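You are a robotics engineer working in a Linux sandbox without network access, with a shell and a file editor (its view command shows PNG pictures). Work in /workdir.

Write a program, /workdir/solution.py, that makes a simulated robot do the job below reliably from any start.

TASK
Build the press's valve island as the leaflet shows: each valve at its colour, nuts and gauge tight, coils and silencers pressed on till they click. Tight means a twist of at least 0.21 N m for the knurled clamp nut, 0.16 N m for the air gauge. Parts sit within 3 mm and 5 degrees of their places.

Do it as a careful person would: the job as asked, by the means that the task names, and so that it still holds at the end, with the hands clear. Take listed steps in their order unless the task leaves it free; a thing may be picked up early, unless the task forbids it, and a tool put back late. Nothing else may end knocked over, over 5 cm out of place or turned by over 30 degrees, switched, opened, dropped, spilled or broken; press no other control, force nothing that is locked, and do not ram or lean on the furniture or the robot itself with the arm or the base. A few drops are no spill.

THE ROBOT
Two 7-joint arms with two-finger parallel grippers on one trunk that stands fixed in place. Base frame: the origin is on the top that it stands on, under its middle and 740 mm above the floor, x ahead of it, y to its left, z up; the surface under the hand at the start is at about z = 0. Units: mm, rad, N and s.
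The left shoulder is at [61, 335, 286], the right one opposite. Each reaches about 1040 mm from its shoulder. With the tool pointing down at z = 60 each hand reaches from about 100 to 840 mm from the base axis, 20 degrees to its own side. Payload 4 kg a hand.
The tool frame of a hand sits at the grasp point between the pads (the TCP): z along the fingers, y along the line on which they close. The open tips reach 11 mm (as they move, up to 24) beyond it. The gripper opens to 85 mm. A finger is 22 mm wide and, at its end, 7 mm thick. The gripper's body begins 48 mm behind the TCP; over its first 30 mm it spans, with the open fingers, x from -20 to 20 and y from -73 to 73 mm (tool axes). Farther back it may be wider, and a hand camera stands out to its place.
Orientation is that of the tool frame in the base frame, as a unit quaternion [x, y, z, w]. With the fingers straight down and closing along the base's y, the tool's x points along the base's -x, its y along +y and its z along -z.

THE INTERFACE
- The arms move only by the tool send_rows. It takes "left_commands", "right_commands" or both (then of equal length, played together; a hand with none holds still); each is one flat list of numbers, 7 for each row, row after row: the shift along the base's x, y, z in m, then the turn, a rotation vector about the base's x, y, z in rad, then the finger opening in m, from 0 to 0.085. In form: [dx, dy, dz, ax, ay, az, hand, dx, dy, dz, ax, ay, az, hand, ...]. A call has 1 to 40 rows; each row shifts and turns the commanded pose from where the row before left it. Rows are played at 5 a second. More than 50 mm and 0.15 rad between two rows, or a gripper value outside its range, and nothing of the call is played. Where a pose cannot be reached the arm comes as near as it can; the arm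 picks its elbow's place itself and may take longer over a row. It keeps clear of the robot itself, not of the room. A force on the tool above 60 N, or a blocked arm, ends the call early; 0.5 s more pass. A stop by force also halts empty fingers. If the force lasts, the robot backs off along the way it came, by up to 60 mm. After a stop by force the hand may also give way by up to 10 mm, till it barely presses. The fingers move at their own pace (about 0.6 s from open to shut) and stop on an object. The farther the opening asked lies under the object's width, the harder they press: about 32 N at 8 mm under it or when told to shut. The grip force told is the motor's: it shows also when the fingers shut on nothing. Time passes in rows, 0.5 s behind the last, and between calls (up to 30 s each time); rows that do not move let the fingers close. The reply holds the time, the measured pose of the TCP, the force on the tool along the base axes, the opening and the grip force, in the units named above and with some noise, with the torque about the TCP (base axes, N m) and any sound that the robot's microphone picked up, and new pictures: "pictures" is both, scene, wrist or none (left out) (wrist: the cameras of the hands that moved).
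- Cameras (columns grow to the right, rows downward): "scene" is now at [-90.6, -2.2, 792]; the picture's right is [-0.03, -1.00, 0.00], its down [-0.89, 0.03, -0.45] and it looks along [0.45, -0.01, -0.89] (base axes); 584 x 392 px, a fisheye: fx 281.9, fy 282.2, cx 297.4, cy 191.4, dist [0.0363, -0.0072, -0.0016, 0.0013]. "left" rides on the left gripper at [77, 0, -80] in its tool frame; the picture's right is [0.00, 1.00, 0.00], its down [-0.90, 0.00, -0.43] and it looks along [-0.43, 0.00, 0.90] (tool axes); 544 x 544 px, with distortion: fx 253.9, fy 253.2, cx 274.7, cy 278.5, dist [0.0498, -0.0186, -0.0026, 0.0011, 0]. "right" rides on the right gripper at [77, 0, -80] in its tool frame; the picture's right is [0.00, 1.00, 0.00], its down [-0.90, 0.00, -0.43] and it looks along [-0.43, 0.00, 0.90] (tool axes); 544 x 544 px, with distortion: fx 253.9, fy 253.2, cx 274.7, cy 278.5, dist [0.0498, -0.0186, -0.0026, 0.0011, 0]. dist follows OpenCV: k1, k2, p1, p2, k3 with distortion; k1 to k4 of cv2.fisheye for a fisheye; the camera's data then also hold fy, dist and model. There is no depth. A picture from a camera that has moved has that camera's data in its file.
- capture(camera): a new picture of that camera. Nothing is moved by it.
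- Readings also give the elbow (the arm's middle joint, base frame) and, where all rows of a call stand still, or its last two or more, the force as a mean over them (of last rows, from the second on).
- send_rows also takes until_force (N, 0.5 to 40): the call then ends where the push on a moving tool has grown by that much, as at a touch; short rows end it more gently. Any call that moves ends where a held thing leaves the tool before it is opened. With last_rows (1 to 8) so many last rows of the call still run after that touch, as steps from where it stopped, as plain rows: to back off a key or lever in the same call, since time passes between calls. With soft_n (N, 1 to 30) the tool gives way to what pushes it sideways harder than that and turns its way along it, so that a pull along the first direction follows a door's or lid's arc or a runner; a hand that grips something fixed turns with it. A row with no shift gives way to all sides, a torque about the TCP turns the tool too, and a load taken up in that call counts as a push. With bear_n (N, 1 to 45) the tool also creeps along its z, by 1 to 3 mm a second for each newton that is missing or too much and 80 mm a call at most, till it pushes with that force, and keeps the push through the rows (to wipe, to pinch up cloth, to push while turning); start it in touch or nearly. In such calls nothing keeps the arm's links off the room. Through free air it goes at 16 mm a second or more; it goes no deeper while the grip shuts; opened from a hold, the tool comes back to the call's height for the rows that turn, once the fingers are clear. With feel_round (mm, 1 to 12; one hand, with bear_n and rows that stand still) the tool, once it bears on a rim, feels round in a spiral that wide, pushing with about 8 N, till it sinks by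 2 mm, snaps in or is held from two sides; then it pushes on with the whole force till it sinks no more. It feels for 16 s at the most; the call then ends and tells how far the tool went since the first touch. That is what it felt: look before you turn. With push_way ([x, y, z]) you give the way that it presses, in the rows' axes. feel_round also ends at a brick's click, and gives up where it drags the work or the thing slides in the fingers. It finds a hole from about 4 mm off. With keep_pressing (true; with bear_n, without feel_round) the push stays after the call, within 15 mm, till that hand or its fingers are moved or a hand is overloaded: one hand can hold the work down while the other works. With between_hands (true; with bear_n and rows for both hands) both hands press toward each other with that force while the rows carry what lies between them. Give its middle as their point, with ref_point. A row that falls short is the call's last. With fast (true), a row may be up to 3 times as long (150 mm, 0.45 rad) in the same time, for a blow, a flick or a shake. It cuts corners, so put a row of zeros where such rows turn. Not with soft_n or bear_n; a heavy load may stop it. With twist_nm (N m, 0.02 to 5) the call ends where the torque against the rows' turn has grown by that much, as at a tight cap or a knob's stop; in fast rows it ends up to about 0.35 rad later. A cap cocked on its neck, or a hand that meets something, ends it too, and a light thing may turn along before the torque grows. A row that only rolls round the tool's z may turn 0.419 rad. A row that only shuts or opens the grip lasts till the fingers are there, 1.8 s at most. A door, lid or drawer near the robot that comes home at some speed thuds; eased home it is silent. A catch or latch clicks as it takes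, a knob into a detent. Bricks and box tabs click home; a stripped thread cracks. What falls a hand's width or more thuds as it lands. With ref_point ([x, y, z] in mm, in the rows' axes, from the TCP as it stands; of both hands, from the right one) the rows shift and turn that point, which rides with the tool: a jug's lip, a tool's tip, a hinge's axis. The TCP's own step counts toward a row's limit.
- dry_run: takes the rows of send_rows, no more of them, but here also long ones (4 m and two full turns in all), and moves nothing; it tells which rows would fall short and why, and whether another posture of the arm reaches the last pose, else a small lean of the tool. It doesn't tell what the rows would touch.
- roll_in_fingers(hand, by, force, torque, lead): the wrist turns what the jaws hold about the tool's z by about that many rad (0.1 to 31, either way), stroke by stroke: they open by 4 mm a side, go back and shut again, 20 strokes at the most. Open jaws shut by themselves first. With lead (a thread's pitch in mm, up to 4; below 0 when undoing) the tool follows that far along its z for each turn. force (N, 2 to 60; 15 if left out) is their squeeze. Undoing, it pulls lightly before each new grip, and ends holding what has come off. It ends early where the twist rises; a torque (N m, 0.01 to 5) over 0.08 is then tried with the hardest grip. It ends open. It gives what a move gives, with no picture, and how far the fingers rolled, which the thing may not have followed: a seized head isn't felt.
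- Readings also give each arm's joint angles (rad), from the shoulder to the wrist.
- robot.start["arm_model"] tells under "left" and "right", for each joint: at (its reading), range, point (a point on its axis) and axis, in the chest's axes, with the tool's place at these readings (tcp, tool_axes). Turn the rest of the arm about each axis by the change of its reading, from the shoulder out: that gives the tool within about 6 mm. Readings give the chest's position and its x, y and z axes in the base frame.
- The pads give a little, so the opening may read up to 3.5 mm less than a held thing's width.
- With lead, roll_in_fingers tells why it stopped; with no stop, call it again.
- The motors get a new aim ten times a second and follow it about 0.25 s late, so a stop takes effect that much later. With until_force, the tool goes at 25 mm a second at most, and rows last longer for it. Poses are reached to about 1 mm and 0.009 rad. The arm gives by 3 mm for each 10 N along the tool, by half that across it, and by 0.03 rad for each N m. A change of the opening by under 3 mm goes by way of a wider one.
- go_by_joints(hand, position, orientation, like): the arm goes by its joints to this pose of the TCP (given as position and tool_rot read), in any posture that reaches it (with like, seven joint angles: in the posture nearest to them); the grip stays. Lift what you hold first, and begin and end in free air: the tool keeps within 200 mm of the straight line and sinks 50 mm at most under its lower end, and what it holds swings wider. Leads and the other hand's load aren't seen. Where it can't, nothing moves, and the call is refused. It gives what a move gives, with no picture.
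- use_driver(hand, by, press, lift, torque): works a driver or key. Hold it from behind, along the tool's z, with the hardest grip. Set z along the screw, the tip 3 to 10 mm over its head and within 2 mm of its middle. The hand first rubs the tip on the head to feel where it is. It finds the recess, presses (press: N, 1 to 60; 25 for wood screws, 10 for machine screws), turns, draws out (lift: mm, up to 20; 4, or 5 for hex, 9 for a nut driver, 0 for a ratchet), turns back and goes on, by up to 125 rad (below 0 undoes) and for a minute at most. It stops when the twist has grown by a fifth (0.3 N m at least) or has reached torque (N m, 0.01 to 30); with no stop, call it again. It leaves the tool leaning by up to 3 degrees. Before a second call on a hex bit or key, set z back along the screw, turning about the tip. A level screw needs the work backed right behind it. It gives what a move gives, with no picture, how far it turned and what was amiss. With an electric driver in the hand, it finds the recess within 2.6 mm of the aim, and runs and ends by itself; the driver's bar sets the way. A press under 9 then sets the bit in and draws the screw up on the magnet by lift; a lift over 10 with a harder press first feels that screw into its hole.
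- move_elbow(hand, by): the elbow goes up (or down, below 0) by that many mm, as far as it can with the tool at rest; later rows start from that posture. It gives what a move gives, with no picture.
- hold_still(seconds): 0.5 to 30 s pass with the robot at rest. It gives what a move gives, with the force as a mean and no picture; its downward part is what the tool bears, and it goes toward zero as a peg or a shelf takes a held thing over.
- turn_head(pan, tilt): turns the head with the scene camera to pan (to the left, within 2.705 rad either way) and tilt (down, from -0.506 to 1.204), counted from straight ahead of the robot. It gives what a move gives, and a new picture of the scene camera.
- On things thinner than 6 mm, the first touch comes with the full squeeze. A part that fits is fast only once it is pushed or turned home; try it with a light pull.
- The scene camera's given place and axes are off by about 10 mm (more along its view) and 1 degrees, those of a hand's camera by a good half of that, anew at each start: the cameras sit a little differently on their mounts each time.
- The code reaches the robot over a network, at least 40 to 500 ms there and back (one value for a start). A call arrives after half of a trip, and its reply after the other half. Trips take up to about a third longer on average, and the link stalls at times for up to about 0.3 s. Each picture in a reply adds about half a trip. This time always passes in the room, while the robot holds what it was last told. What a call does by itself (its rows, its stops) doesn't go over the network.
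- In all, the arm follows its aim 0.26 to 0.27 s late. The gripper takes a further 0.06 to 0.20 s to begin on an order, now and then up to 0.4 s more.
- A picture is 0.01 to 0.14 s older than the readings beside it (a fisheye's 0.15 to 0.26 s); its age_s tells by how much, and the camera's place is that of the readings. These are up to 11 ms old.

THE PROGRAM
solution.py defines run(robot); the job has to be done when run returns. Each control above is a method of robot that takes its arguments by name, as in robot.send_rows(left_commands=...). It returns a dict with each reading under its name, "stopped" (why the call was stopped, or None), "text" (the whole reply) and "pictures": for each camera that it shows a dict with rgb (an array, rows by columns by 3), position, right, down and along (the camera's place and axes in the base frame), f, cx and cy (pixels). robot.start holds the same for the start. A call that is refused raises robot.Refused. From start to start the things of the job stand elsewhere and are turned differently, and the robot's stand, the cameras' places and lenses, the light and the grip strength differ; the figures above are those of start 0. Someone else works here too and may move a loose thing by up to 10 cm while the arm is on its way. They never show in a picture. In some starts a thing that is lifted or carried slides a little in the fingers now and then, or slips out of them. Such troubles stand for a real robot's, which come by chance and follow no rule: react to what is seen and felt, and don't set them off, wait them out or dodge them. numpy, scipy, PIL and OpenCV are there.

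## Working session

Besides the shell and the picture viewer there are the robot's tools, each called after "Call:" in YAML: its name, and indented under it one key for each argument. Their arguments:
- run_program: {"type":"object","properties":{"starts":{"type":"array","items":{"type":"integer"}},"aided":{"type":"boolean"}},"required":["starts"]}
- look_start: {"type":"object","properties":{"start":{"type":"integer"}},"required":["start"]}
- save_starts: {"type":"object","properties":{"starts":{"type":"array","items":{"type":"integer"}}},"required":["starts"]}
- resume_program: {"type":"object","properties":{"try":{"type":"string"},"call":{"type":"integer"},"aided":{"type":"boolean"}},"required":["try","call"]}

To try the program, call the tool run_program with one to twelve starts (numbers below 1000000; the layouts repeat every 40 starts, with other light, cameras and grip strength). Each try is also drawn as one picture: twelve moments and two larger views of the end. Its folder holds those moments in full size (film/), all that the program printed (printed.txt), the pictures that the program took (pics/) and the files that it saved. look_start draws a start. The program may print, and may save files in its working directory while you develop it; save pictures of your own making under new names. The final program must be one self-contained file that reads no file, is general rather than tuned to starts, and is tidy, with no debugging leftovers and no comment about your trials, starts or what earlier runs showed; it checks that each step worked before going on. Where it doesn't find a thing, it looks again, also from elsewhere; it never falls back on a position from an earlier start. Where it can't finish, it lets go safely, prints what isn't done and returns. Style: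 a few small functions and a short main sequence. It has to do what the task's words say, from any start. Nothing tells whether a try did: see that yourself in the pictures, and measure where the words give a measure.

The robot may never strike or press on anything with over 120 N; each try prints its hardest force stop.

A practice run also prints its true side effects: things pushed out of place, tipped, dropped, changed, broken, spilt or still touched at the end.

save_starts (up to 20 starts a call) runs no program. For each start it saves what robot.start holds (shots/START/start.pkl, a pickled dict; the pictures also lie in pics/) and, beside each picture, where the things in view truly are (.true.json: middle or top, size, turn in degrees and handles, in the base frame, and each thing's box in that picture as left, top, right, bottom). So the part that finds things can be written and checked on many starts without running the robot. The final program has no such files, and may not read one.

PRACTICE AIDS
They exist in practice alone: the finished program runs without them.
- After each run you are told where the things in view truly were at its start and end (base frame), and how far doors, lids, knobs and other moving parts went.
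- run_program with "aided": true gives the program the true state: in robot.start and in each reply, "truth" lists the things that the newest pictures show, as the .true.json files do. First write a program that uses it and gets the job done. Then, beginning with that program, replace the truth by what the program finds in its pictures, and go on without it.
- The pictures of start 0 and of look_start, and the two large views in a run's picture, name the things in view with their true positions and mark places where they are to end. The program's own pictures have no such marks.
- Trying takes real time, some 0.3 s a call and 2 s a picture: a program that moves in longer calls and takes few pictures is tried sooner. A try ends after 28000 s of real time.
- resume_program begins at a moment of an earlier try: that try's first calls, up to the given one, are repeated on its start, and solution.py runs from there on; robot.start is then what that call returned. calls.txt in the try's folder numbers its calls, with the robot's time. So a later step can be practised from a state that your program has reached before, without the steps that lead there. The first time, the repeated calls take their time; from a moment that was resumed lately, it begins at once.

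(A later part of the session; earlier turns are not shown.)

```bash
cd /workdir; cat src/g_bench.py src/z_dbg.py; cat build.sh lg.sh
```

```text
# ---------------------------------------------------------------- what is on the bench, and moving about over it

class Relief:
    """Height maps of the things (1 mm a cell), widened by growing margins."""
    CORNER, SIZE = np.array([-400, -950]), (1400, 1900)

    def __init__(self, things):
        heights, self.maps = np.zeros(self.SIZE, np.int16), []
        for corners in sorted((apply(t.T, s.corners) for t in things for s in t.kind.solids), key=lambda c: max(c[:, 2])):
            cells = cv2.convexHull(np.int32(corners[:, :2] - self.CORNER)[:, ::-1].copy())
            cv2.fillConvexPoly(heights, cells, round(max(corners[:, 2])))
        for margin in range(1, 23):
            heights = cv2.dilate(heights, cv2.getStructuringElement(margin % 2, (3, 3)))
            if margin in (2, 6, 12, 22):
                self.maps.append(heights)

    def cells(self, points):
        return np.ravel_multi_index(tuple(np.int32(points[..., k] - self.CORNER[k]) for k in (0, 1)), self.SIZE, "clip")

    def crowding(self, T, skin):
        """How near the hand comes to things on its way down to these poses; infinite where it would touch."""
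        cost = np.zeros(len(T))
        for points, maps in zip(skin, (self.maps, self.maps[1:])):
            points = apply(np.float32(T), np.float32(points))
            cells, under = self.cells(points), points[..., 2] - 1.4
            for heights, price in zip(maps, (np.inf, 0.8, 0.3)):
                cost = np.maximum(cost, np.where((heights.take(cells) > under).any(-1), price, 0))
        return cost

    def room(self, points):
        """The distance from these points to the nearest thing."""
        return cv2.distanceTransform(np.uint8(self.maps[0] == 0), cv2.DIST_L2, 3).take(self.cells(points))


STANCES = (pose(turn=grid(*[radians([-30, -15, 0, 15, 30])] * 2, (0,))) @ YAWS @ DOWN).reshape(-1, 4, 4)
FOLDING = np.array([0, 1, 0, 1, 1, 1, 0])


class Bench:
    def __init__(self, robot):
        self.robot, self.arms = robot, [Arm(robot, "left"), Arm(robot, "right")]
        self.arm, self.manifold, self.leaflet, self.rack = self.arms[0], None, None, None
        self.loose, self.fitted, self.shunned = [], [], []
        self.lost, self.trouble = None, None

    @contextmanager
    def trying(self):
        """Notes what goes wrong in a step, so that the next try can do better."""
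        try:
            yield
        except Failed as why:
            self.trouble = why
            if isinstance(why, Blocked):
                self.shunned.append((self.arm, self.arm.goal))
            if isinstance(why, Slipped):
                self.lost = self.arm.T[:3, 3] * (1, 1, 0)

    @property
    def fixtures(self):
        leaflet = pose(self.manifold[:3, 3]) @ self.leaflet
        return [Thing(MANIFOLD, self.manifold), Thing(LEAFLET, leaflet), Thing(ROBOT, np.eye(4)), *self.fitted]

    def over_manifold(self, point):
        return (abs(apply(inv(self.manifold), point)[0, :2]) < (80, 220)).all()

    def known(self, kind):
        return [thing for thing in self.loose if thing.kind is kind]

    def relief(self, without=None):
        return Relief([thing for thing in [*self.fixtures, *self.loose, self.rack] if thing and thing is not without])

    def rate(self, T, skin, relief):
        """For each arm, the cost of working at each of these poses; infinite where it cannot."""
        costs, fit = np.full((2, *T.shape[:-2]), np.inf), awkwardness(T) < np.inf
        crowding = relief.crowding(T[fit], skin)
        fit[fit] = crowding < np.inf
        low, high = T[fit], hovering(T[fit], skin)
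        for arm, cost in zip(self.arms, costs if len(low) else ()):
            shunned = sum((norm((low - bad)[:, :2, 3], axis=1) < 30) & (norm((low - bad)[:, :3, :3], axis=(1, 2)) < 0.5)
                          for by, bad in self.shunned if by is arm)
            cost[fit] = (crowding[crowding < np.inf] + arm.strain(low, high) + awkwardness(low)
                         + 0.08 * arm.effort(high) + 0.3 * (arm is not self.arm) + 3 * shunned)
        return costs

    def easiest(self, T, skin, relief, arms, extra=0):
        """The one of these arms and the one of these poses that cost least."""
        costs = (self.rate(T, skin, relief) + extra)[[self.arms.index(arm) for arm in arms]]
        if costs.min() == np.inf:
            raise Failed("no hand can get there")
        arm, best = np.unravel_index(costs.argmin(), costs.shape)
        return arms[arm], T[best]

    def use(self, arm):
        if arm is not self.arm:
            self.travel(self.arm.parking)
            self.arm = arm

    def travel(self, goal):
        """Takes the hand to the goal, folding the arm in on the way where it would touch something."""
        arm, relief = self.arm, self.relief()
        arm.goal = goal
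        start, end, tucked = arm.joints(np.array([arm.T, goal, arm.parking]))
        if abs(end - start).max() < 0.2:
            return arm.settle(goal, 1.5)
        for first, last in sorted(product((0, 0.3, 0.6, 1), repeat=2), key=sum):
            stops = [start, start + first * FOLDING * (tucked - start), end + last * FOLDING * (tucked - end), end]
            legs = [(a, b) for a, b in zip(stops, stops[1:]) if abs(a - b).max() > 1e-6]
            path = raised(arm.tool(np.concatenate([np.linspace(*leg, 40) for leg in legs])), -8)
            crowding = relief.crowding(path, arm.skin())
            if crowding.max() <= max(crowding[0], crowding[-1], 0.3):
                break
        for a, b in legs:
            for q in np.linspace(a, b, int(abs(a - b)[0] / 1.2) + 2)[1:]:
                arm.swing(arm.tool(q))

    def aim_camera(self, target, distance, ray=(-0.12, 0), side=None, arms=None):
        """Brings a camera to see the target along this ray (tool axes), if possible from this side of the hand."""
        T, skin = STANCES.copy(), hand_skin(75)
        T[:, :3, 3] = target - T[:, :3, :3] @ (CAMERA + distance * np.array([*ray, 1]))
        extra = 0 if side is None else -2 * T[:, :2, 0] @ side
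        arm, T = self.easiest(hovering(T, skin), skin, self.relief(), arms or self.arms, extra)
        self.use(arm)
        arm.open(75)
        self.travel(T)

    def look(self):
        return read_colours(self.arm.look(), self.manifold, self.fixtures)

    def observe(self):
        """Takes a picture and brings the list of loose things up to date. Returns those that it shows."""
        view = self.look()
        plan = Plan(view, view.free)
        if self.rack is None:
            racks = [rack for rack in Plan(view, view.free).things([RACK]) if rack.quality > 0.7 and rack.shown > 0.9]
            self.rack = racks[0] if racks else None
        seen, racked, unseen = [], [], []
        if self.rack:
            plan.erase(self.rack)
            rack = examine(view, RACK, self.rack.T, ON_TABLE / 3)
            self.rack = rack if rack.shown > 0.6 and rack.quality > 0.7 else self.rack
            racked = [part for part in in_rack(view, self.rack) if plan.shows(part)]
        for old in self.loose:
            new = examine(view, old.kind, old.T, ON_TABLE)
            if not plan.shows(new):
                unseen.append(old)
            elif new.quality > 0.55 and not (self.rack and self.rack.overlaps(new)):
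                seen.append(new)
            elif old.quality > 0.4:
                old.quality /= 2
                unseen.append(old)
        for thing in seen + racked:
            if thing in racked or norm((thing.middle - self.arm.T[:3, 3])[:2]) > 60:
                plan.erase(thing)
        seen += [thing for thing in plan.things(PARTS) if not (self.rack and self.rack.overlaps(thing))]
        self.loose = []
        for thing in racked + sorted(seen, key=lambda thing: -thing.merit) + unseen:
            if not any(map(thing.overlaps, self.loose)):
                self.loose.append(thing)
        return [thing for thing in self.loose if thing not in unseen]


# ================================================================ development only
import pickle as _pickle, time as _time, traceback as _tb, sys as _sys, base64 as _b64, zlib as _zlib
_TROUBLES, _SLOW = 12, 480
_KINDS = {k.name: k for k in PARTS + [RACK]}
def _ser(t): return t and (t.kind.name, t.T, t.quality, t.gain, t.shown)
def _des(t): return t and Thing(_KINDS[t[0]], *t[1:])
def _state(b):
    return dict(manifold=b.manifold, leaflet=b.leaflet, rack=_ser(b.rack), loose=[_ser(t) for t in b.loose], fitted=[_ser(t) for t in b.fitted],
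                arm=b.arms.index(b.arm), arms=[(a.mount, a.opening, a.width, _ser(a.held)) for a in b.arms])
def _restore(b, d):
    b.manifold, b.leaflet, b.rack, b.arm = d['manifold'], d['leaflet'], _des(d['rack']), b.arms[d['arm']]
    b.loose, b.fitted = [_des(t) for t in d['loose']], [_des(t) for t in d['fitted']]
    for a, x in zip(b.arms, d['arms']): a.mount, a.opening, a.width, a.held = *x[:3], _des(x[3])
def _p(T):
    z = T[:3, 2]; return '(%.1f %.1f %.1f y%.0f t%.0f)' % (*T[:3, 3], np.degrees(np.arctan2(T[1, 0], T[0, 0])), np.degrees(np.arccos(min(abs(z[2]), 1))) * (1 if z[2] > 0 else -1))
class _Proxy:
    def __init__(s, robot, n=0):
        s._r, s.start, s.Refused, s._f, s.n, s.t0 = robot, robot.start, robot.Refused, open('log.pkl', 'wb'), n, _time.time()
        s._t, s.bench, s.t, s.events = open('log.txt', 'w'), None, robot.start['t'], []; s.tfit = s.t
    def put(s, d): _pickle.dump(d, s._f); s._f.flush()
    def say(s, *a): print(*a, file=s._t, flush=True)
    def __getattr__(s, name):
        def f(**kw):
            if s.t > s.tfit + _SLOW: raise RuntimeError('dev: step too slow')
            try: r = getattr(s._r, name)(**kw)
            except s.Refused as e:
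                s.say('   REFUSED', name, str(e)[:300]); raise
            s.n += 1; s.t = r['t']; stack = [fr.name for fr in _tb.extract_stack()[:-1] if not fr.name.startswith(('_', '<')) and fr.name not in ('call', 'send', 'run', 'stay')][-4:]
            s.put(dict(call=name, kw=kw, r=r, n=s.n, stack=stack, state=_state(s.bench) if r.get('pictures') else None))
            h = kw.get('hand') or ('left' if 'left_commands' in kw else 'right')
            extra = [l[:110] for l in r['text'].split('\n') if l and not l.startswith(('t:', 'stopped', 'left_', 'right_', 'chest', 'head p', 'pictures', 'left joints', 'right joints', 'truth'))]
            opts = ' '.join('%s=%s' % (k[:5], v) for k, v in kw.items() if 'commands' not in k and k not in ('hand', 'position', 'orientation', 'like', 'pictures', 'push_way'))
            T = pose(r[h + '_position'], Rotation.from_quat(r[h + '_tool_rot']).as_rotvec())
            s.say('   #%d %.0fs %s %s n%d %s %s F%s g%.1f %s%s%s%s' % (s.n, r['t'], h[0], '.'.join(stack[-2:]), len(kw.get(h + '_commands', [])) // 7, opts, _p(T), np.round(r[h + '_force']).astype(int).tolist(), r[h + '_finger_gap'],
                  'q%s ' % np.round(r[h + '_joint angles'], 1).tolist() if name == 'go_by_joints' else '', (r['stopped'] or '')[-75:], extra or '', ' PIC' if r.get('pictures') else ''))
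            return r
        return f
def _hook(name, after, owner=None):
    old = getattr(owner, name) if owner else globals()[name]
    def _w(*a, **k):
        r = old(*a, **k); after(r, *a, **k); return r
    setattr(owner, name, _w) if owner else globals().__setitem__(name, _w)
def _install(p):
    _hook('choose_grasp', lambda r, b, seat: p.say(' plan', r[0].kind.name, _p(r[0].T), 'q%.2f' % r[0].quality, r[1].name, 'w', r[2], _p(r[3])))
    _hook('observe', lambda r, b: p.say(' seen', '; '.join('%s %d,%d t%d q%.2f' % (t.kind.name.replace(' valve', 'V').split()[-1], *t.middle[:2], np.degrees(t.kind.tilt(t.T)), t.quality) for t in r)), Bench)
    _hook('follow_held', lambda r, b: p.say(' held', _p(r), 'q%.2f' % b.arm.held.quality, 'in hand', np.round(apply(b.arm.held.T, b.arm.held.kind.middle)[0], 1).tolist()))
    _hook('calibrate', lambda r, b, a: p.say(' cal', a.name, _p(b.manifold), a.mount.round(3).tolist()))
    _hook('read_labels', lambda r, b: p.say(' labels', [k.name for k in r]))
    def ex(r, view, kind, T, *a, **k):
        who = _sys._getframe(2).f_code.co_name
        if who in ('pick',): p.say(' exam', who, _p(r.T), 'q%.2f' % r.quality, 'moved', np.round(apply(r.T - T, kind.middle)[0], 1).tolist())
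    _hook('examine', ex)
    _hook('find_on_seat', lambda r, b, seat: p.say(' onseat', None if r is None else np.round(apply(r - seat.T, seat.kind.middle)[0], 1).tolist()))
    _hook('find_manifold', lambda r, b: 'truth' in p.start and p.turn_head(pan=2.6, tilt=-0.4))
    oldfit, oldinit, oldtry = fit, Bench.__init__, Bench.trying
    def _fit(b, seat, *a):
        p.say('FIT', len(b.fitted), seat.kind.name, 'call', p.n, 't %.0f' % p.t); p.put(dict(call='fit', n=p.n, r={}, state=_state(b)))
        p.tfit = p.t
        if len(b.fitted) >= _STOP: raise Failed('dev stop')
        return oldfit(b, seat, *a)
    def _init(b, r): oldinit(b, r); p.bench = b
    @contextmanager
    def _trying(b):
        with oldtry(b):
            try: yield
            except Failed as e:
                p.say('TROUBLE', type(e).__name__, e); p.events.append('%d:#%d %s' % (len(b.fitted), p.n, str(e)[:40]))
                if len(p.events) > _TROUBLES: raise RuntimeError('dev: too many troubles')
                raise
    globals()['fit'], Bench.__init__, Bench.trying = _fit, _init, _trying
    if _RESUME:
        def _ready(b):
            _restore(b, _RESUME); return seats_on(b.manifold, [VALVES[c] for c in (BLUE, RED, GREEN, YELLOW)])[len(b.fitted):]
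        globals()['get_ready'] = _ready
_run = run
def run(robot):
    p = _Proxy(robot, _RESUME['n'] if _RESUME else 0); _install(p)
    try: _run(p)
    except Exception: print(_tb.format_exc()[-400:] if 'dev:' not in _tb.format_exc() else _tb.format_exc()[-40:]); p.say(_tb.format_exc())
    print(len(p.bench.fitted), 'fitted', p.events[:12]); print('sim %.0f s, real %.0f s, cpu %.0f s, calls %d' % (p.t, _time.time() - p.t0, _time.process_time(), p.n))
# usage: build.sh [stop-after-n-parts] [run step]   (the last two: resume state)
cd /workdir; cat src/[a-s]_*.py > core.py; cat core.py src/z_dbg.py > solution.py
echo "_STOP = ${1:-99}" >> solution.py
if [ -n "$2" ]; then python3 - "$2" "$3" >> solution.py <<'P'
import sys,pickle,base64
from dev import read
l=[l for l in read(sys.argv[1]) if l['call']=='fit' and len(l['state']['fitted'])==int(sys.argv[2])][0]
print('_RESUME = _pickle.loads(_b64.b64decode(%r))'%base64.b64encode(pickle.dumps(dict(l['state'],n=l['n'])))); print('resume at call',l['n'],file=sys.stderr)
P
else echo "_RESUME = None" >> solution.py; fi
# usage: lg.sh RUN FITSTEP [maxlines] [width] [from-pattern] : condensed log of one step
awk -v k="$2" '/^FIT/{on=($2==k)} on' runs/$1/log.txt | grep -A9999 "${5:-FIT}" | grep -v "travel.swing.*\] $\|settle.shift.* g[0-9.]* $\|set_fingers\|look.look\|let_go.shift" | sed "s/the commanded pose now lies on the row's line, as far along as the tool got/TOUCH/; s/gain, or is held from two sides; the commanded pose is now the measured one//; s/tool went since the first touch//; s/the twist at the wrist rose to the//; s/; the commanded pose is now the measured one//; s/force=15 torqu=0.3 lead=1.25//" | cut -c1-${4:-200} | head -${3:-40}
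```

```bash
cd /workdir; cat src/b_view.py src/e_see.py
```

```text
# ---------------------------------------------------------------- pictures

CAMERA = np.array([77.0, 0, -80])


class View:
    """A picture, freed of its lens's distortion, and the place of the camera that took it."""

    def __init__(self, picture, hand=None, gap=85.0, mount=np.zeros(6)):
        self.hand, self.gap = hand, gap
        lens = np.array([[picture["f"], 0, picture["cx"]], [0, picture["fy"], picture["cy"]], [0, 0, 1]])
        size, dist = picture["rgb"].shape[1::-1], np.array(picture["dist"], float)
        if picture["model"] == "fisheye":
            size, self.K = (900, 600), np.array([[280.0, 0, 450], [0, 280, 300], [0, 0, 1]])
            maps = cv2.fisheye.initUndistortRectifyMap(lens, dist[:4], np.eye(3), self.K, size, cv2.CV_32F)
        else:
            self.K = lens
            maps = cv2.initUndistortRectifyMap(lens, dist, np.eye(3), lens, size, cv2.CV_32F)
        self.rgb = cv2.remap(np.float32(picture["rgb"]), *maps, cv2.INTER_CUBIC, borderMode=cv2.BORDER_REPLICATE)
        self.grey = self.rgb.mean(2)
        self.nominal = pose(picture["position"] if hand is None else apply(hand, CAMERA)[0])
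        axes = np.array([picture["right"], picture["down"], picture["along"]]).T
        self.nominal[:3, :3] = Rotation.from_matrix(axes).as_matrix()
        self.remount(mount)

    def remount(self, mount):
        self.T = self.nominal @ pose(mount[:3], mount[3:])
        return self

    def project(self, points):
        p = (points - self.T[:3, 3]) @ self.T[:3, :3] @ self.K.T
        return p[..., :2] / np.maximum(p[..., 2:], 1)

    def ground(self, pixels, z=0.0):
        """Where the rays of these pixels meet the level plane at height z."""
        rays = np.concatenate([pixels, np.ones_like(pixels[..., :1])], -1) @ inv(self.K).T @ self.T[:3, :3].T
        return self.T[:3, 3] + rays * (z - self.T[2, 3]) / np.minimum(rays[..., 2:], -1e-3)

    def sample(self, image, points):
        return lookup(image, self.project(points))


def lookup(image, pixels):
    pixels = np.float32(pixels)
    return cv2.remap(image, pixels[..., 0], pixels[..., 1], cv2.INTER_LINEAR, borderMode=cv2.BORDER_REPLICATE)


def level_grid(xs, ys, z):
    return grid(xs, ys, (z,))[:, :, 0]


def best_match(image, template, mask=None):
    """Quality and place (row, column of its middle) of the template's best match."""
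    match = cv2.matchTemplate(image, np.float32(template), cv2.TM_CCOEFF_NORMED, mask=mask)
    match = np.nan_to_num(match, posinf=0, neginf=0)
    i, j = np.unravel_index(match.argmax(), match.shape)
    return match[i, j], i + template.shape[0] // 2, j + template.shape[1] // 2


# ---------------------------------------------------------------- recognising things

BENCH = ((-370, -670), (470, 670))
GRAIN = 1.75


def paint(canvas, solids, T, view, project=None):
    """Fills each solid's outline with its number, the far ones first."""
    eye = (inv(T) @ view.T)[2, 3]
    for number, solid in sorted(enumerate(solids, 1), key=lambda s: -abs(s[1].middle[2] - eye)):
        pixels = (project or view.project)(apply(T, solid.corners))
        cv2.fillConvexPoly(canvas, cv2.convexHull(np.int32(16 * np.clip(pixels, -3e4, 3e4))), number, shift=4)
    return canvas


def silhouette(view, solids, T, margin):
    canvas = paint(np.zeros(view.grey.shape, np.uint8), solids, T, view)
    return cv2.dilate(canvas, np.ones((2 * margin + 1,) * 2)) > 0


def on_bench(manifold, points, margin=0):
    local = apply(inv(manifold), points)[..., :2]
    return ((local > np.add(BENCH[0], margin)) & (local < np.subtract(BENCH[1], margin))).all(-1)


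def bare_table(view, free):
    """The colour that the empty table would have at each pixel."""
    small, free = view.rgb[2::4, 2::4].clip(1), free[2::4, 2::4]
    table = np.median(small[free] if free.sum() > 200 else small, axis=0 if free.sum() > 200 else (0, 1)) + 0 * small
    for sigma in (14, 9, 6):
        ratio = np.log(small / table)
        alike = np.float32(free & (abs(ratio.mean(2)) < 0.22) & (np.ptp(ratio, axis=2) < 0.12))[..., None]
        sums = cv2.GaussianBlur(np.dstack([small * alike, alike]), (0, 0), sigma)
        table = (sums[..., :3] + 0.02 * table) / (sums[..., 3:] + 0.02)
    return cv2.resize(table, view.grey.shape[::-1])


def filled(image, radius):
    """The image without its dark spots up to this radius; dark strips stay."""
    lines = [cv2.line(np.zeros((2 * radius + 1,) * 2, np.uint8), np.int32(radius - end), np.int32(radius + end), 1)
             for end in np.round(radius * turned("z", np.arange(8) * pi / 8)[:, :2, 0])]
    return np.min([cv2.morphologyEx(image, cv2.MORPH_CLOSE, line) for line in lines], axis=0).clip(0.05)


def read_colours(view, manifold, fixtures):
    """Adds to a view how much each pixel looks like each colour (-1 to 1), judged against the table's grey."""
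    pixels = grid(*map(np.arange, view.grey.shape))[..., ::-1]
    view.hidden = np.zeros(view.grey.shape, bool)
    if view.hand is not None:
        view.hidden = silhouette(view, finger_solids(view.gap), view.hand, 2)
    view.free = on_bench(manifold, view.ground(pixels)) & ~view.hidden
    for thing in fixtures:
        view.free &= ~silhouette(view, thing.kind.solids, thing.T, 2)
    view.tone = view.rgb / bare_table(view, view.free)
    r, g, b = np.moveaxis(cv2.GaussianBlur(view.tone, (0, 0), 0.6), 2, 0)

    def excess(more, less):
        return (more - less) / (more + less + 0.25)

    hues = np.dstack([np.minimum(excess(g, b) - 0.15, excess(r, b) - 0.2), excess(r, 1.4 * np.maximum(g, b)) - 0.1,
                      excess(g, np.maximum(r, b)) - 0.13, excess(b, np.maximum(r, g)) - 0.13]) / 0.08
    hues[..., RED] = np.minimum(hues[..., RED], -hues[..., YELLOW])
    plain, level = -hues.max(2), (r + g + b) / 3
    greys = np.dstack([(0.68 - level) / 0.14, (level - 1.17) / 0.17, (level - 1.03).clip(-0.05) / 0.25, 0 * level])
    greys = np.minimum(greys, plain[..., None])
    glaring = np.minimum((0.92 * g - b) / (0.08 * g + 1e-3), (250 - view.rgb[..., 2]) / 15).clip(0)
    hues[..., YELLOW] = np.where(view.rgb[..., :2].min(2) > 245, np.maximum(hues[..., YELLOW], glaring), hues[..., YELLOW])
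    holes = (0.82 - level / filled(level, int(7 * view.K[0, 0] / view.T[2, 3]))) / 0.12
    hues[..., YELLOW] = np.minimum(hues[..., YELLOW], -holes)
    view.colours = np.dstack([hues, greys[..., :3], holes, greys[..., 3], 0 * level]).clip(-1, 1)
    view.colours[view.hidden] = 0
    return view


def in_shade(view):
    """For looking at what is right under the hand, where white is no brighter than the table."""
    plain = -view.colours[..., :BLACK].max(2, keepdims=True) / 2
    view.colours[..., [WHITE, PALE]] = np.maximum(view.colours[..., [WHITE, PALE]], plain)
    return view


def outline(view, kind, T):
    """Points on the edges that the thing would show, their outward directions, and the colours in and outside."""
    labels = paint(np.zeros(view.grey.shape, np.uint8), kind.solids, T, view)
    found = []
    for number, solid in enumerate(kind.solids, 1):
        corners = view.project(apply(T, solid.corners))
        ring = cv2.convexHull(np.float32(corners), returnPoints=False)[:, 0]
        ring = np.r_[ring, ring[0]]
        sides = np.diff(corners[ring], axis=0)
        run = np.r_[0, np.cumsum(norm(sides, axis=1))]
        at = np.arange(0.5, run[-1], max(2, run[-1] / 200))
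        points = np.stack([np.interp(at, run, c) for c in solid.corners[ring].T], 1)
        normals = sides[np.searchsorted(run, at) - 1] @ [[0, -1], [1, 0]]
        found.append(np.c_[points, normals / norm(normals, axis=1, keepdims=True), np.full(len(at), number)])
    found = np.concatenate(found)
    pixels = view.project(apply(T, found[:, :3]))
    framed = ((pixels > 4) & (pixels < np.subtract(labels.shape[::-1], 5))).all(1)
    found, pixels = found[framed], pixels[framed]
    inner, outer = (tuple(np.int32(np.round(pixels + d * found[:, 3:5])).T[::-1]) for d in (-0.7, 1.8))
    colours = kind.colours[np.c_[labels[inner], labels[outer]]]
    telling = (labels[inner] == found[:, 5]) & (colours[:, 0] != colours[:, 1])
    keep = telling & ~view.hidden[outer] & ~view.hidden[inner]
    return found[keep, :3], found[keep, 3:5], colours[keep], keep.sum() / max(telling.sum() + (~framed).sum(), 1)


def edge_strength(view, pixels, normals, colours, offsets):
    """Along each normal, how clearly an edge between the two colours lies at each offset (0 to 1)."""
    def across(image, half):
        return (lookup(image, pixels[:, None] + normals[:, None] * (offsets[:, None] + half))
                - lookup(image, pixels[:, None] + normals[:, None] * (offsets[:, None] - half)))

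    slope = norm(across(view.tone, 0.7), axis=2)
    peak = cv2.dilate(slope, np.ones((1, 7))) + 1e-6
    change = np.take_along_axis(across(view.colours, 1.6), colours[:, None], 2)
    fitting = (change[..., 1] - change[..., 0]).clip(0, 1)
    return (slope / peak) ** 4 * peak ** 2 / (peak ** 2 + 0.15 ** 2) * (0.3 + 0.7 * fitting)


def refine(view, kind, start, freedom, frame, reach):
    """Moves a pose till the thing's edges lie on the picture's.

    freedom: how far it may be off (mm, rad), along and about the frame's axes."""
    if kind.folds == 24:
        freedom = freedom * np.r_[1, 1, 1, 1 - (start[:3, 2] @ frame[:3, :3]) ** 2]
    offsets = np.arange(-reach - 2, reach + 2.1, 0.5)
    x = np.zeros(6)

    def moved(x):
        return frame @ pose(x[..., :3] * freedom[:3], x[..., 3:] * freedom[3:]) @ inv(frame) @ start

    for spread in np.geomspace(0.7 * reach, 0.9, 4):
        points, normals, colours, _ = outline(view, kind, moved(x))
        if len(points) < 8:
            break
        pixels = view.project(apply(moved(x), points))
        slopes = ((view.project(apply(moved(x + 0.01 * np.eye(6)), points)) - pixels) * normals).sum(2).T / 0.01
        strength, change = edge_strength(view, pixels, normals, colours, offsets) ** 2, np.zeros(6)
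        for _ in range(6):
            pull = strength * np.exp(-0.5 * ((offsets - (slopes @ change)[:, None]) / spread) ** 2)
            total = pull.sum(1) + 1e-9
            weighted = slopes.T * total / (total + 0.3) / spread ** 2
            change = np.linalg.solve(weighted @ slopes + np.eye(6), weighted @ (pull @ offsets / total) - x)
        x += change
    return moved(x)


def judge(view, kind, T):
    """The thing at this pose, with how well the picture agrees (0 to 1) and how much of it that explains (mm2)."""
    points, normals, colours, shown = outline(view, kind, T)
    coloured = colours.min(1) < GREY
    if coloured.sum() < 8:
        return Thing(kind, T, 0.0, shown=0.0)
    edges = edge_strength(view, view.project(apply(T, points)), normals, colours, np.arange(-2.5, 2.6, 0.5))
    edges = np.minimum(edges[:, 3:8].max(1) / 0.35, 1)
    labels = paint(np.zeros(view.grey.shape, np.uint8), kind.solids, T, view)
    rows, columns = np.nonzero((labels > 0) & ~view.hidden)
    expected = kind.colours[labels[rows, columns]]
    agree = view.colours[rows, columns, expected]
    mm = norm(apply(T, kind.middle)[0] - view.T[:3, 3]) / view.K[0, 0]
    gain = agree.sum() * mm ** 2 + 8 * mm * (2 * edges - 1).sum()
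    quality = edges[coloured].mean() * np.clip(0.5 + agree.sum() / max((expected < GREY).sum(), 1), 0, 1)
    return Thing(kind, T, quality, gain, shown)


def examine(view, kind, T, freedom, frame=None, reach=4.0):
    frame = pose(apply(T, kind.middle)[0]) if frame is None else frame
    return judge(view, kind, refine(view, kind, T, freedom, frame, reach))


ON_TABLE = np.array([6, 6, 0, 0, 0, 0.3])


class Plan:
    """A view's colours laid out on a level plane, as if seen from above."""

    def __init__(self, view, mask, z=0.0):
        self.view, self.mask, self.z, self.reach = view, mask, z, 1.05 * view.T[2, 3]
        self.corner = view.T[:2, 3] - self.reach
        points = level_grid(*(c + np.arange(0, 2 * self.reach, GRAIN) for c in self.corner), z)
        self.colours = view.sample(view.colours, points) * self.covers(points)[..., None]

    def covers(self, points):
        pixels = self.view.project(points)
        framed = ((pixels > 1) & (pixels < np.subtract(self.mask.shape[::-1], 2))).all(-1)
        near = norm(points[..., :2] - self.view.T[:2, 3], axis=-1) < self.reach
        return framed & near & (lookup(np.uint8(self.mask), pixels) > 0)

    def shows(self, thing):
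        return thing.shown > 0.7 and self.covers(thing.middle[None, None]).all()

    def project(self, points):
        eye = self.view.T[:3, 3]
        flat = eye + (points - eye) * (eye[2] - self.z) / np.maximum(eye[2] - points[:, 2:], 20)
        return (flat[:, :2] - self.corner)[:, ::-1] / GRAIN

    def patches(self, colours):
        """Colour, middle and length of each patch of these colours, the largest first."""
        found = []
        for colour in colours:
            mask = np.uint8(cv2.GaussianBlur(self.colours[..., colour], (0, 0), 1.0) > 0.25)
            _, _, stats, middles = cv2.connectedComponentsWithStats(mask)
            for (*_, width, height, area), middle in zip(stats[1:], middles[1:]):
                if 50 < area * GRAIN ** 2 < 14000:
                    found.append((area, colour, self.corner + middle[::-1] * GRAIN, GRAIN * np.hypot(width, height)))
        return [patch[1:] for patch in sorted(found, key=lambda patch: -patch[0])]

    def slide(self, kind, T, reach):
        """Score and pose of the thing where, shifted by up to reach, it covers its colours best."""
        pixels = self.project(apply(T, kind.corners))
        low, margin = np.int32(pixels.min(0)), int(reach / GRAIN)
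        size = np.minimum(np.int32(pixels.max(0)) + 2 - low, 250)
        shape = paint(np.zeros(size[::-1], np.uint8), kind.solids, T, self.view, lambda p: self.project(p) - low)
        shift = np.float32([[1, 0, margin - low[0]], [0, 1, margin - low[1]]])
        used = np.unique(kind.colours)[:-1]
        window = cv2.warpAffine(self.colours, shift, size + 2 * margin, flags=cv2.INTER_NEAREST)[..., used]
        scores = cv2.matchTemplate(window, np.float32(kind.colours[shape][..., None] == used), cv2.TM_CCORR)
        best = np.unravel_index(scores.argmax(), scores.shape)
        return scores.max(), pose((*(np.array(best) - margin) * GRAIN, 0)) @ T

    def explain(self, kinds, at, length):
        """The thing that best explains the patch at this place."""
        guesses = []
        for kind in kinds:
            for rest in kind.rests():
                T = pose((*at, self.z)) @ rest
                T[:2, 3] += at - self.corner - self.project(apply(T, kind.middle))[0, ::-1] * GRAIN
                score, T = self.slide(kind, T, min(12 + abs(length / 2 - kind.radius), 70))
                guesses.append((score * (1.3 if kind.tilt(T) < 0.3 else 1), T, kind))
        tried = []
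        for score, T, kind in sorted(guesses, key=lambda guess: -guess[0]):
            if score <= 0 or len(tried) == 8:
                break
            if not any(k is kind and kind.apart(other, T)[1] < radians(50) for k, other in tried):
                tried.append((kind, T))
        things = [examine(self.view, kind, T, ON_TABLE) for kind, T in tried]
        return max(things, key=lambda thing: thing.merit, default=None)

    def erase(self, thing):
        shape = paint(np.zeros(self.colours.shape[:2], np.uint8), thing.kind.solids, thing.T, self.view, self.project)
        taken = cv2.dilate(shape, np.ones((5, 5))) > 0
        self.colours[taken] = np.minimum(self.colours[taken], 0)

    def things(self, kinds):
        """All things of these kinds that the plan shows."""
        found, tried, colours = [], [], {c for kind in kinds for c in kind.colours if c < PALE}
        while True:
            patches = [(colour, at, length) for colour, at, length in self.patches(colours)
                       if not any(colour == c and norm(at - p) < 5 for c, p in tried)]
            if not patches or len(tried) > 60:
                return found
            colour, at, length = patches[0]
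            tried.append((colour, at))
            thing = self.explain([k for k in kinds if colour in k.colours and length > 0.4 * k.radius], at, length)
            if thing and thing.quality > 0.55 and thing.gain > 0:
                found += [thing] if self.shows(thing) else []
                self.erase(thing)


def in_rack(view, rack):
    """The parts that stand in the rack's holes."""
    around, options = level_grid(np.arange(-14, 15), np.arange(-14, 15), 0), []
    for T in rack.T @ RACK.twins:
        score, parts = 0, []
        for kind, foot in RACK_HOLES:
            patch = view.sample(view.grey, apply(T, around + (*foot[:2], 18)))
            empty = best_match(patch, norm(around[2:-2, 2:-2], axis=-1).clip(3.5, 5.5))[0]
            part = examine(view, kind, T @ pose(foot), ON_TABLE / 8)
            score += 1 if empty > 0.8 else part.quality
            if empty <= 0.8 and part.quality > (0.65 if kind is GAUGE else 0.35):
                parts.append(part)
        options.append((score, parts))
    return max(options, key=lambda option: option[0])[1]
```

```bash
cd /workdir; cat src/c_cal.py; cat t26.py rv.py tr.py
```

```text
# ---------------------------------------------------------------- the manifold and the cameras' mounts

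TOP = 34.0
PORTS = grid((-10, 0, 10), (-60, -20, 20, 60), (TOP,)).reshape(-1, 3)


def locate_bright(view, z, near, shape, rim):
    """Pose of a bright, level rectangle on the dark table, within the bounds near (x from, to, y from, to).

    shape: its bounds in its own frame; rim: the bounds of what is compared."""
    def within(bounds, points):
        return np.float32(((points > bounds[::2]) & (points < bounds[1::2])).all(-1))

    half = np.ceil(np.abs(rim)[[0, 2]] / 3 + (rim[3] / 6, 4)) * 3
    points = level_grid(*(np.arange(near[2 * k] - half[k], near[2 * k + 1] + half[k], 3) for k in (0, 1)), z)
    image = np.log(view.sample(view.grey, points).clip(0) + 5)
    offsets = level_grid(*(np.arange(-h, h + 1, 3) for h in half), 0)
    fits = []
    for angle in radians(np.arange(-24, 24.1, 1)):
        local = offsets @ turned("z", angle)[:3, :2]
        fits.append((*best_match(image, within(shape, local), within(rim, local)), angle))
    quality, i, j, angle = max(fits)
    return pose((*points[i, j, :2], 0), (0, 0, angle)) if quality > 0.6 else None


def locate_manifold(view):
    return locate_bright(view, TOP, (120, 500, -380, 380), (-44.5, 44.5, -179, 179), (-66, 66, -200, 200))


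def locate_leaflet(view, manifold):
    """Pose of the standing leaflet, by the lower edge of its front."""
    near = np.repeat(manifold[:2, 3], 2) + (150, 400, -300, 300)
    return locate_bright(view, 0, near, (0, 20, -210, 210), (-18, 18, -240, 240))


def see_ports(view, manifold, reach):
    """The manifold's air ports that a picture shows clearly, each with its pixel."""
    points = level_grid(np.arange(-20 - reach, 20 + reach, 0.5), np.arange(-70 - reach, 70 + reach, 0.5), TOP)
    offsets = level_grid(np.arange(-20, 20.1, 0.5), np.arange(-70, 70.1, 0.5), TOP)
    template = np.clip(norm(offsets[:, :, None] - PORTS, axis=-1).min(-1), 2, 4.5)
    quality, i, j = best_match(view.sample(view.grey, apply(manifold, points)), template)
    around = level_grid(np.arange(-6, 6.1, 0.25), np.arange(-6, 6.1, 0.25), 0)
    r = norm(around, axis=-1)
    eye = (inv(manifold) @ view.T)[:3, 3]
    ports, pixels = [], []
    for port in PORTS[PORTS[:, 0] * eye[0] < 1.5 * eye[2]]:
        centre = port + points[i, j] * (1, 1, 0)
        for _ in range(6):
            patch = view.sample(view.grey, apply(manifold, centre + around))
            light, dark = np.median(patch[(r > 4.5) & (r < 6)]), patch[r < 1.5].mean()
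            depth = (light - patch) / max(light - dark, 1)
            weight = np.clip(depth - 0.3, 0, 0.6) * (r < 4.8)
            centre = centre + np.tensordot(weight, around, 2) / (weight.sum() + 1e-9)
        if quality > 0.4 and dark < 0.65 * light and depth[(r > 4.3) & (r < 4.9)].max() < 0.4:
            ports.append(port)
            pixels.append(view.project(apply(manifold, centre))[0])
    return [(view, np.array(ports), np.array(pixels))] if len(ports) >= 5 else []


def adjust(sightings, manifold):
    """The manifold's pose and the camera's mounting error that best explain the ports seen, and the misfit."""
    def moved(x):
        return manifold @ pose((x[0], x[1], 0), (0, 0, x[2]))

    def errors(x):
        misses = [view.remount(x[3:]).project(apply(moved(x), ports)) - pixels for view, ports, pixels in sightings]
        return np.r_[np.concatenate(misses).ravel() / 0.2, x / np.repeat((100, 6, 0.012), 3)]

    x = least_squares(errors, np.zeros(9), x_scale="jac").x
    result = least_squares(errors, x, loss="soft_l1", x_scale="jac")
    return moved(result.x), result.x[3:], np.percentile(abs(result.fun), 85) * 0.2
"close-ups at pick / on seat with the model drawn: t26.py RUN:N:kind ..."
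from rv import *
ims=[]
for a in sys.argv[2:]:
    run,n,w=a.split(':'); run=run if '_' in run else '016_start'+run; b,v=at(run,int(n)); k=[k for k in S.PARTS if w in k.name][0]
    c=[t for t in v.truth if w in t['name']]; p=S.apply(b.arm.T,np.array([0,0,20.]))[0]
    near=[t for t in b.loose if t.kind is k]
    if c:
        t=min(c,key=lambda t:np.linalg.norm((t['centre']-p)[:2])); T=S.pose((*t['centre'][:2],t['foot_top_z'][0]),(0,0,np.radians(t['yaw']))); print(n,t['centre'],t['tilt'],t['foot_top_z'],t.get('size'))
    else: T=min(near,key=lambda t:np.linalg.norm(t.middle-p)).T
    e=S.examine(v,k,T,S.ON_TABLE/2,reach=7); m=e.middle; r=int(9000/np.linalg.norm(m-v.T[:3,3]))
    ims+=[shot(v,m,r=r,sc=200/r,label='%s q%.2f'%(n,e.quality)),shot(v,m,r=r,sc=200/r,things=[e],cmap=True)]
    ims[-2:]=[cv2.resize(i,(380,380)) for i in ims[-2:]]
save('pics/m.png',mont(ims,int(sys.argv[1])))
"review pictures of a run: python3 rv.py RUN cols n n n ... (call numbers)"
import core as S, numpy as np, sys, cv2
from dev import *
from scipy.spatial.transform import Rotation
np.set_printoptions(suppress=True,linewidth=200,precision=1)
KINDS={k.name:k for k in S.PARTS+[S.RACK]}
def des(t): return t and S.Thing(KINDS[t[0]],*t[1:])
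_logs={}
def entry(run,n):
    if run not in _logs: _logs[run]={l['n']:l for l in read(run) if l['call']!='fit'}
    return _logs[run][n]
def at(run,n):
    "bench and view at picture call n"
    l=entry(run,n); d=l['state']; b=fakebench(S); r=l['r']
    b.manifold,b.leaflet,b.rack,b.arm=d['manifold'],d['leaflet'],des(d['rack']),b.arms[d['arm']]
    b.loose,b.fitted=[des(t) for t in d['loose']],[des(t) for t in d['fitted']]
    for a,x in zip(b.arms,d['arms']): a.mount,a.opening,a.width,a.held=*x[:3],des(x[3]); a.note(r)
    a=b.arm; v=S.read_colours(S.View(r['pictures'][a.name],a.T,a.gap,a.mount),b.manifold,b.fixtures); v.truth=r.get('truth') or []
    b.look=lambda: v
    return b,v
def shot(v,p=None,r=110,sc=2,things=(),label='',cmap=False):
    im=cv2.resize(colourmap(v) if cmap else rgb8(v),None,fx=sc,fy=sc,interpolation=cv2.INTER_CUBIC)
    for t,col in zip(things,[(255,0,255),(0,255,0),(0,255,255)]*9): draw(im,v,t.kind.solids,t.T,col,sc=sc)
    if p is not None:
        c=v.project(np.array([p],float))[0]; im=cv2.getRectSubPix(im,(int(2*r*sc),int(2*r*sc)),(float(c[0]*sc),float(c[1]*sc)))
    im=im.copy(); cv2.putText(im,label,(4,16),0,.55,(255,255,0),2); return im
if __name__=='__main__':
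    run=sys.argv[1]; ims=[]
    for n in map(int,sys.argv[3:]):
        b,v=at(run,n); a=b.arm; near=sorted(v.truth,key=lambda t:np.linalg.norm(t['centre']-a.T[:3,3]))[:1]
        print(n,[(t['name'],t['centre'],t['yaw'],t['tilt']) for t in near])
        ims.append(shot(v,S.apply(a.T,np.array([0,0,25.]))[0],things=[S.Thing(a.held.kind,a.T@a.held.T)] if a.held else [],label=str(n)))
    save('pics/m.png',mont(ims,int(sys.argv[2])))
"truth of named things over the pictures of a run: tr.py RUN name from to"
from dev import *
import sys
run,name,a,b=sys.argv[1],sys.argv[2],int(sys.argv[3]),int(sys.argv[4]); last=None
for l in read(run):
    if l['call']!='fit' and a<=l['n']<=b and l['r'].get('pictures'):
        h=list(l['r']['pictures'])[0]
        cur=[(t['centre'],t['yaw'],t['tilt']) for t in l['r'].get('truth') or [] if name in t['name']]
        if cur!=last: print(l['n'],l['stack'][-3:-1],np.round(l['r'].get(h+'_position',[0]),1),cur)
        last=cur
```

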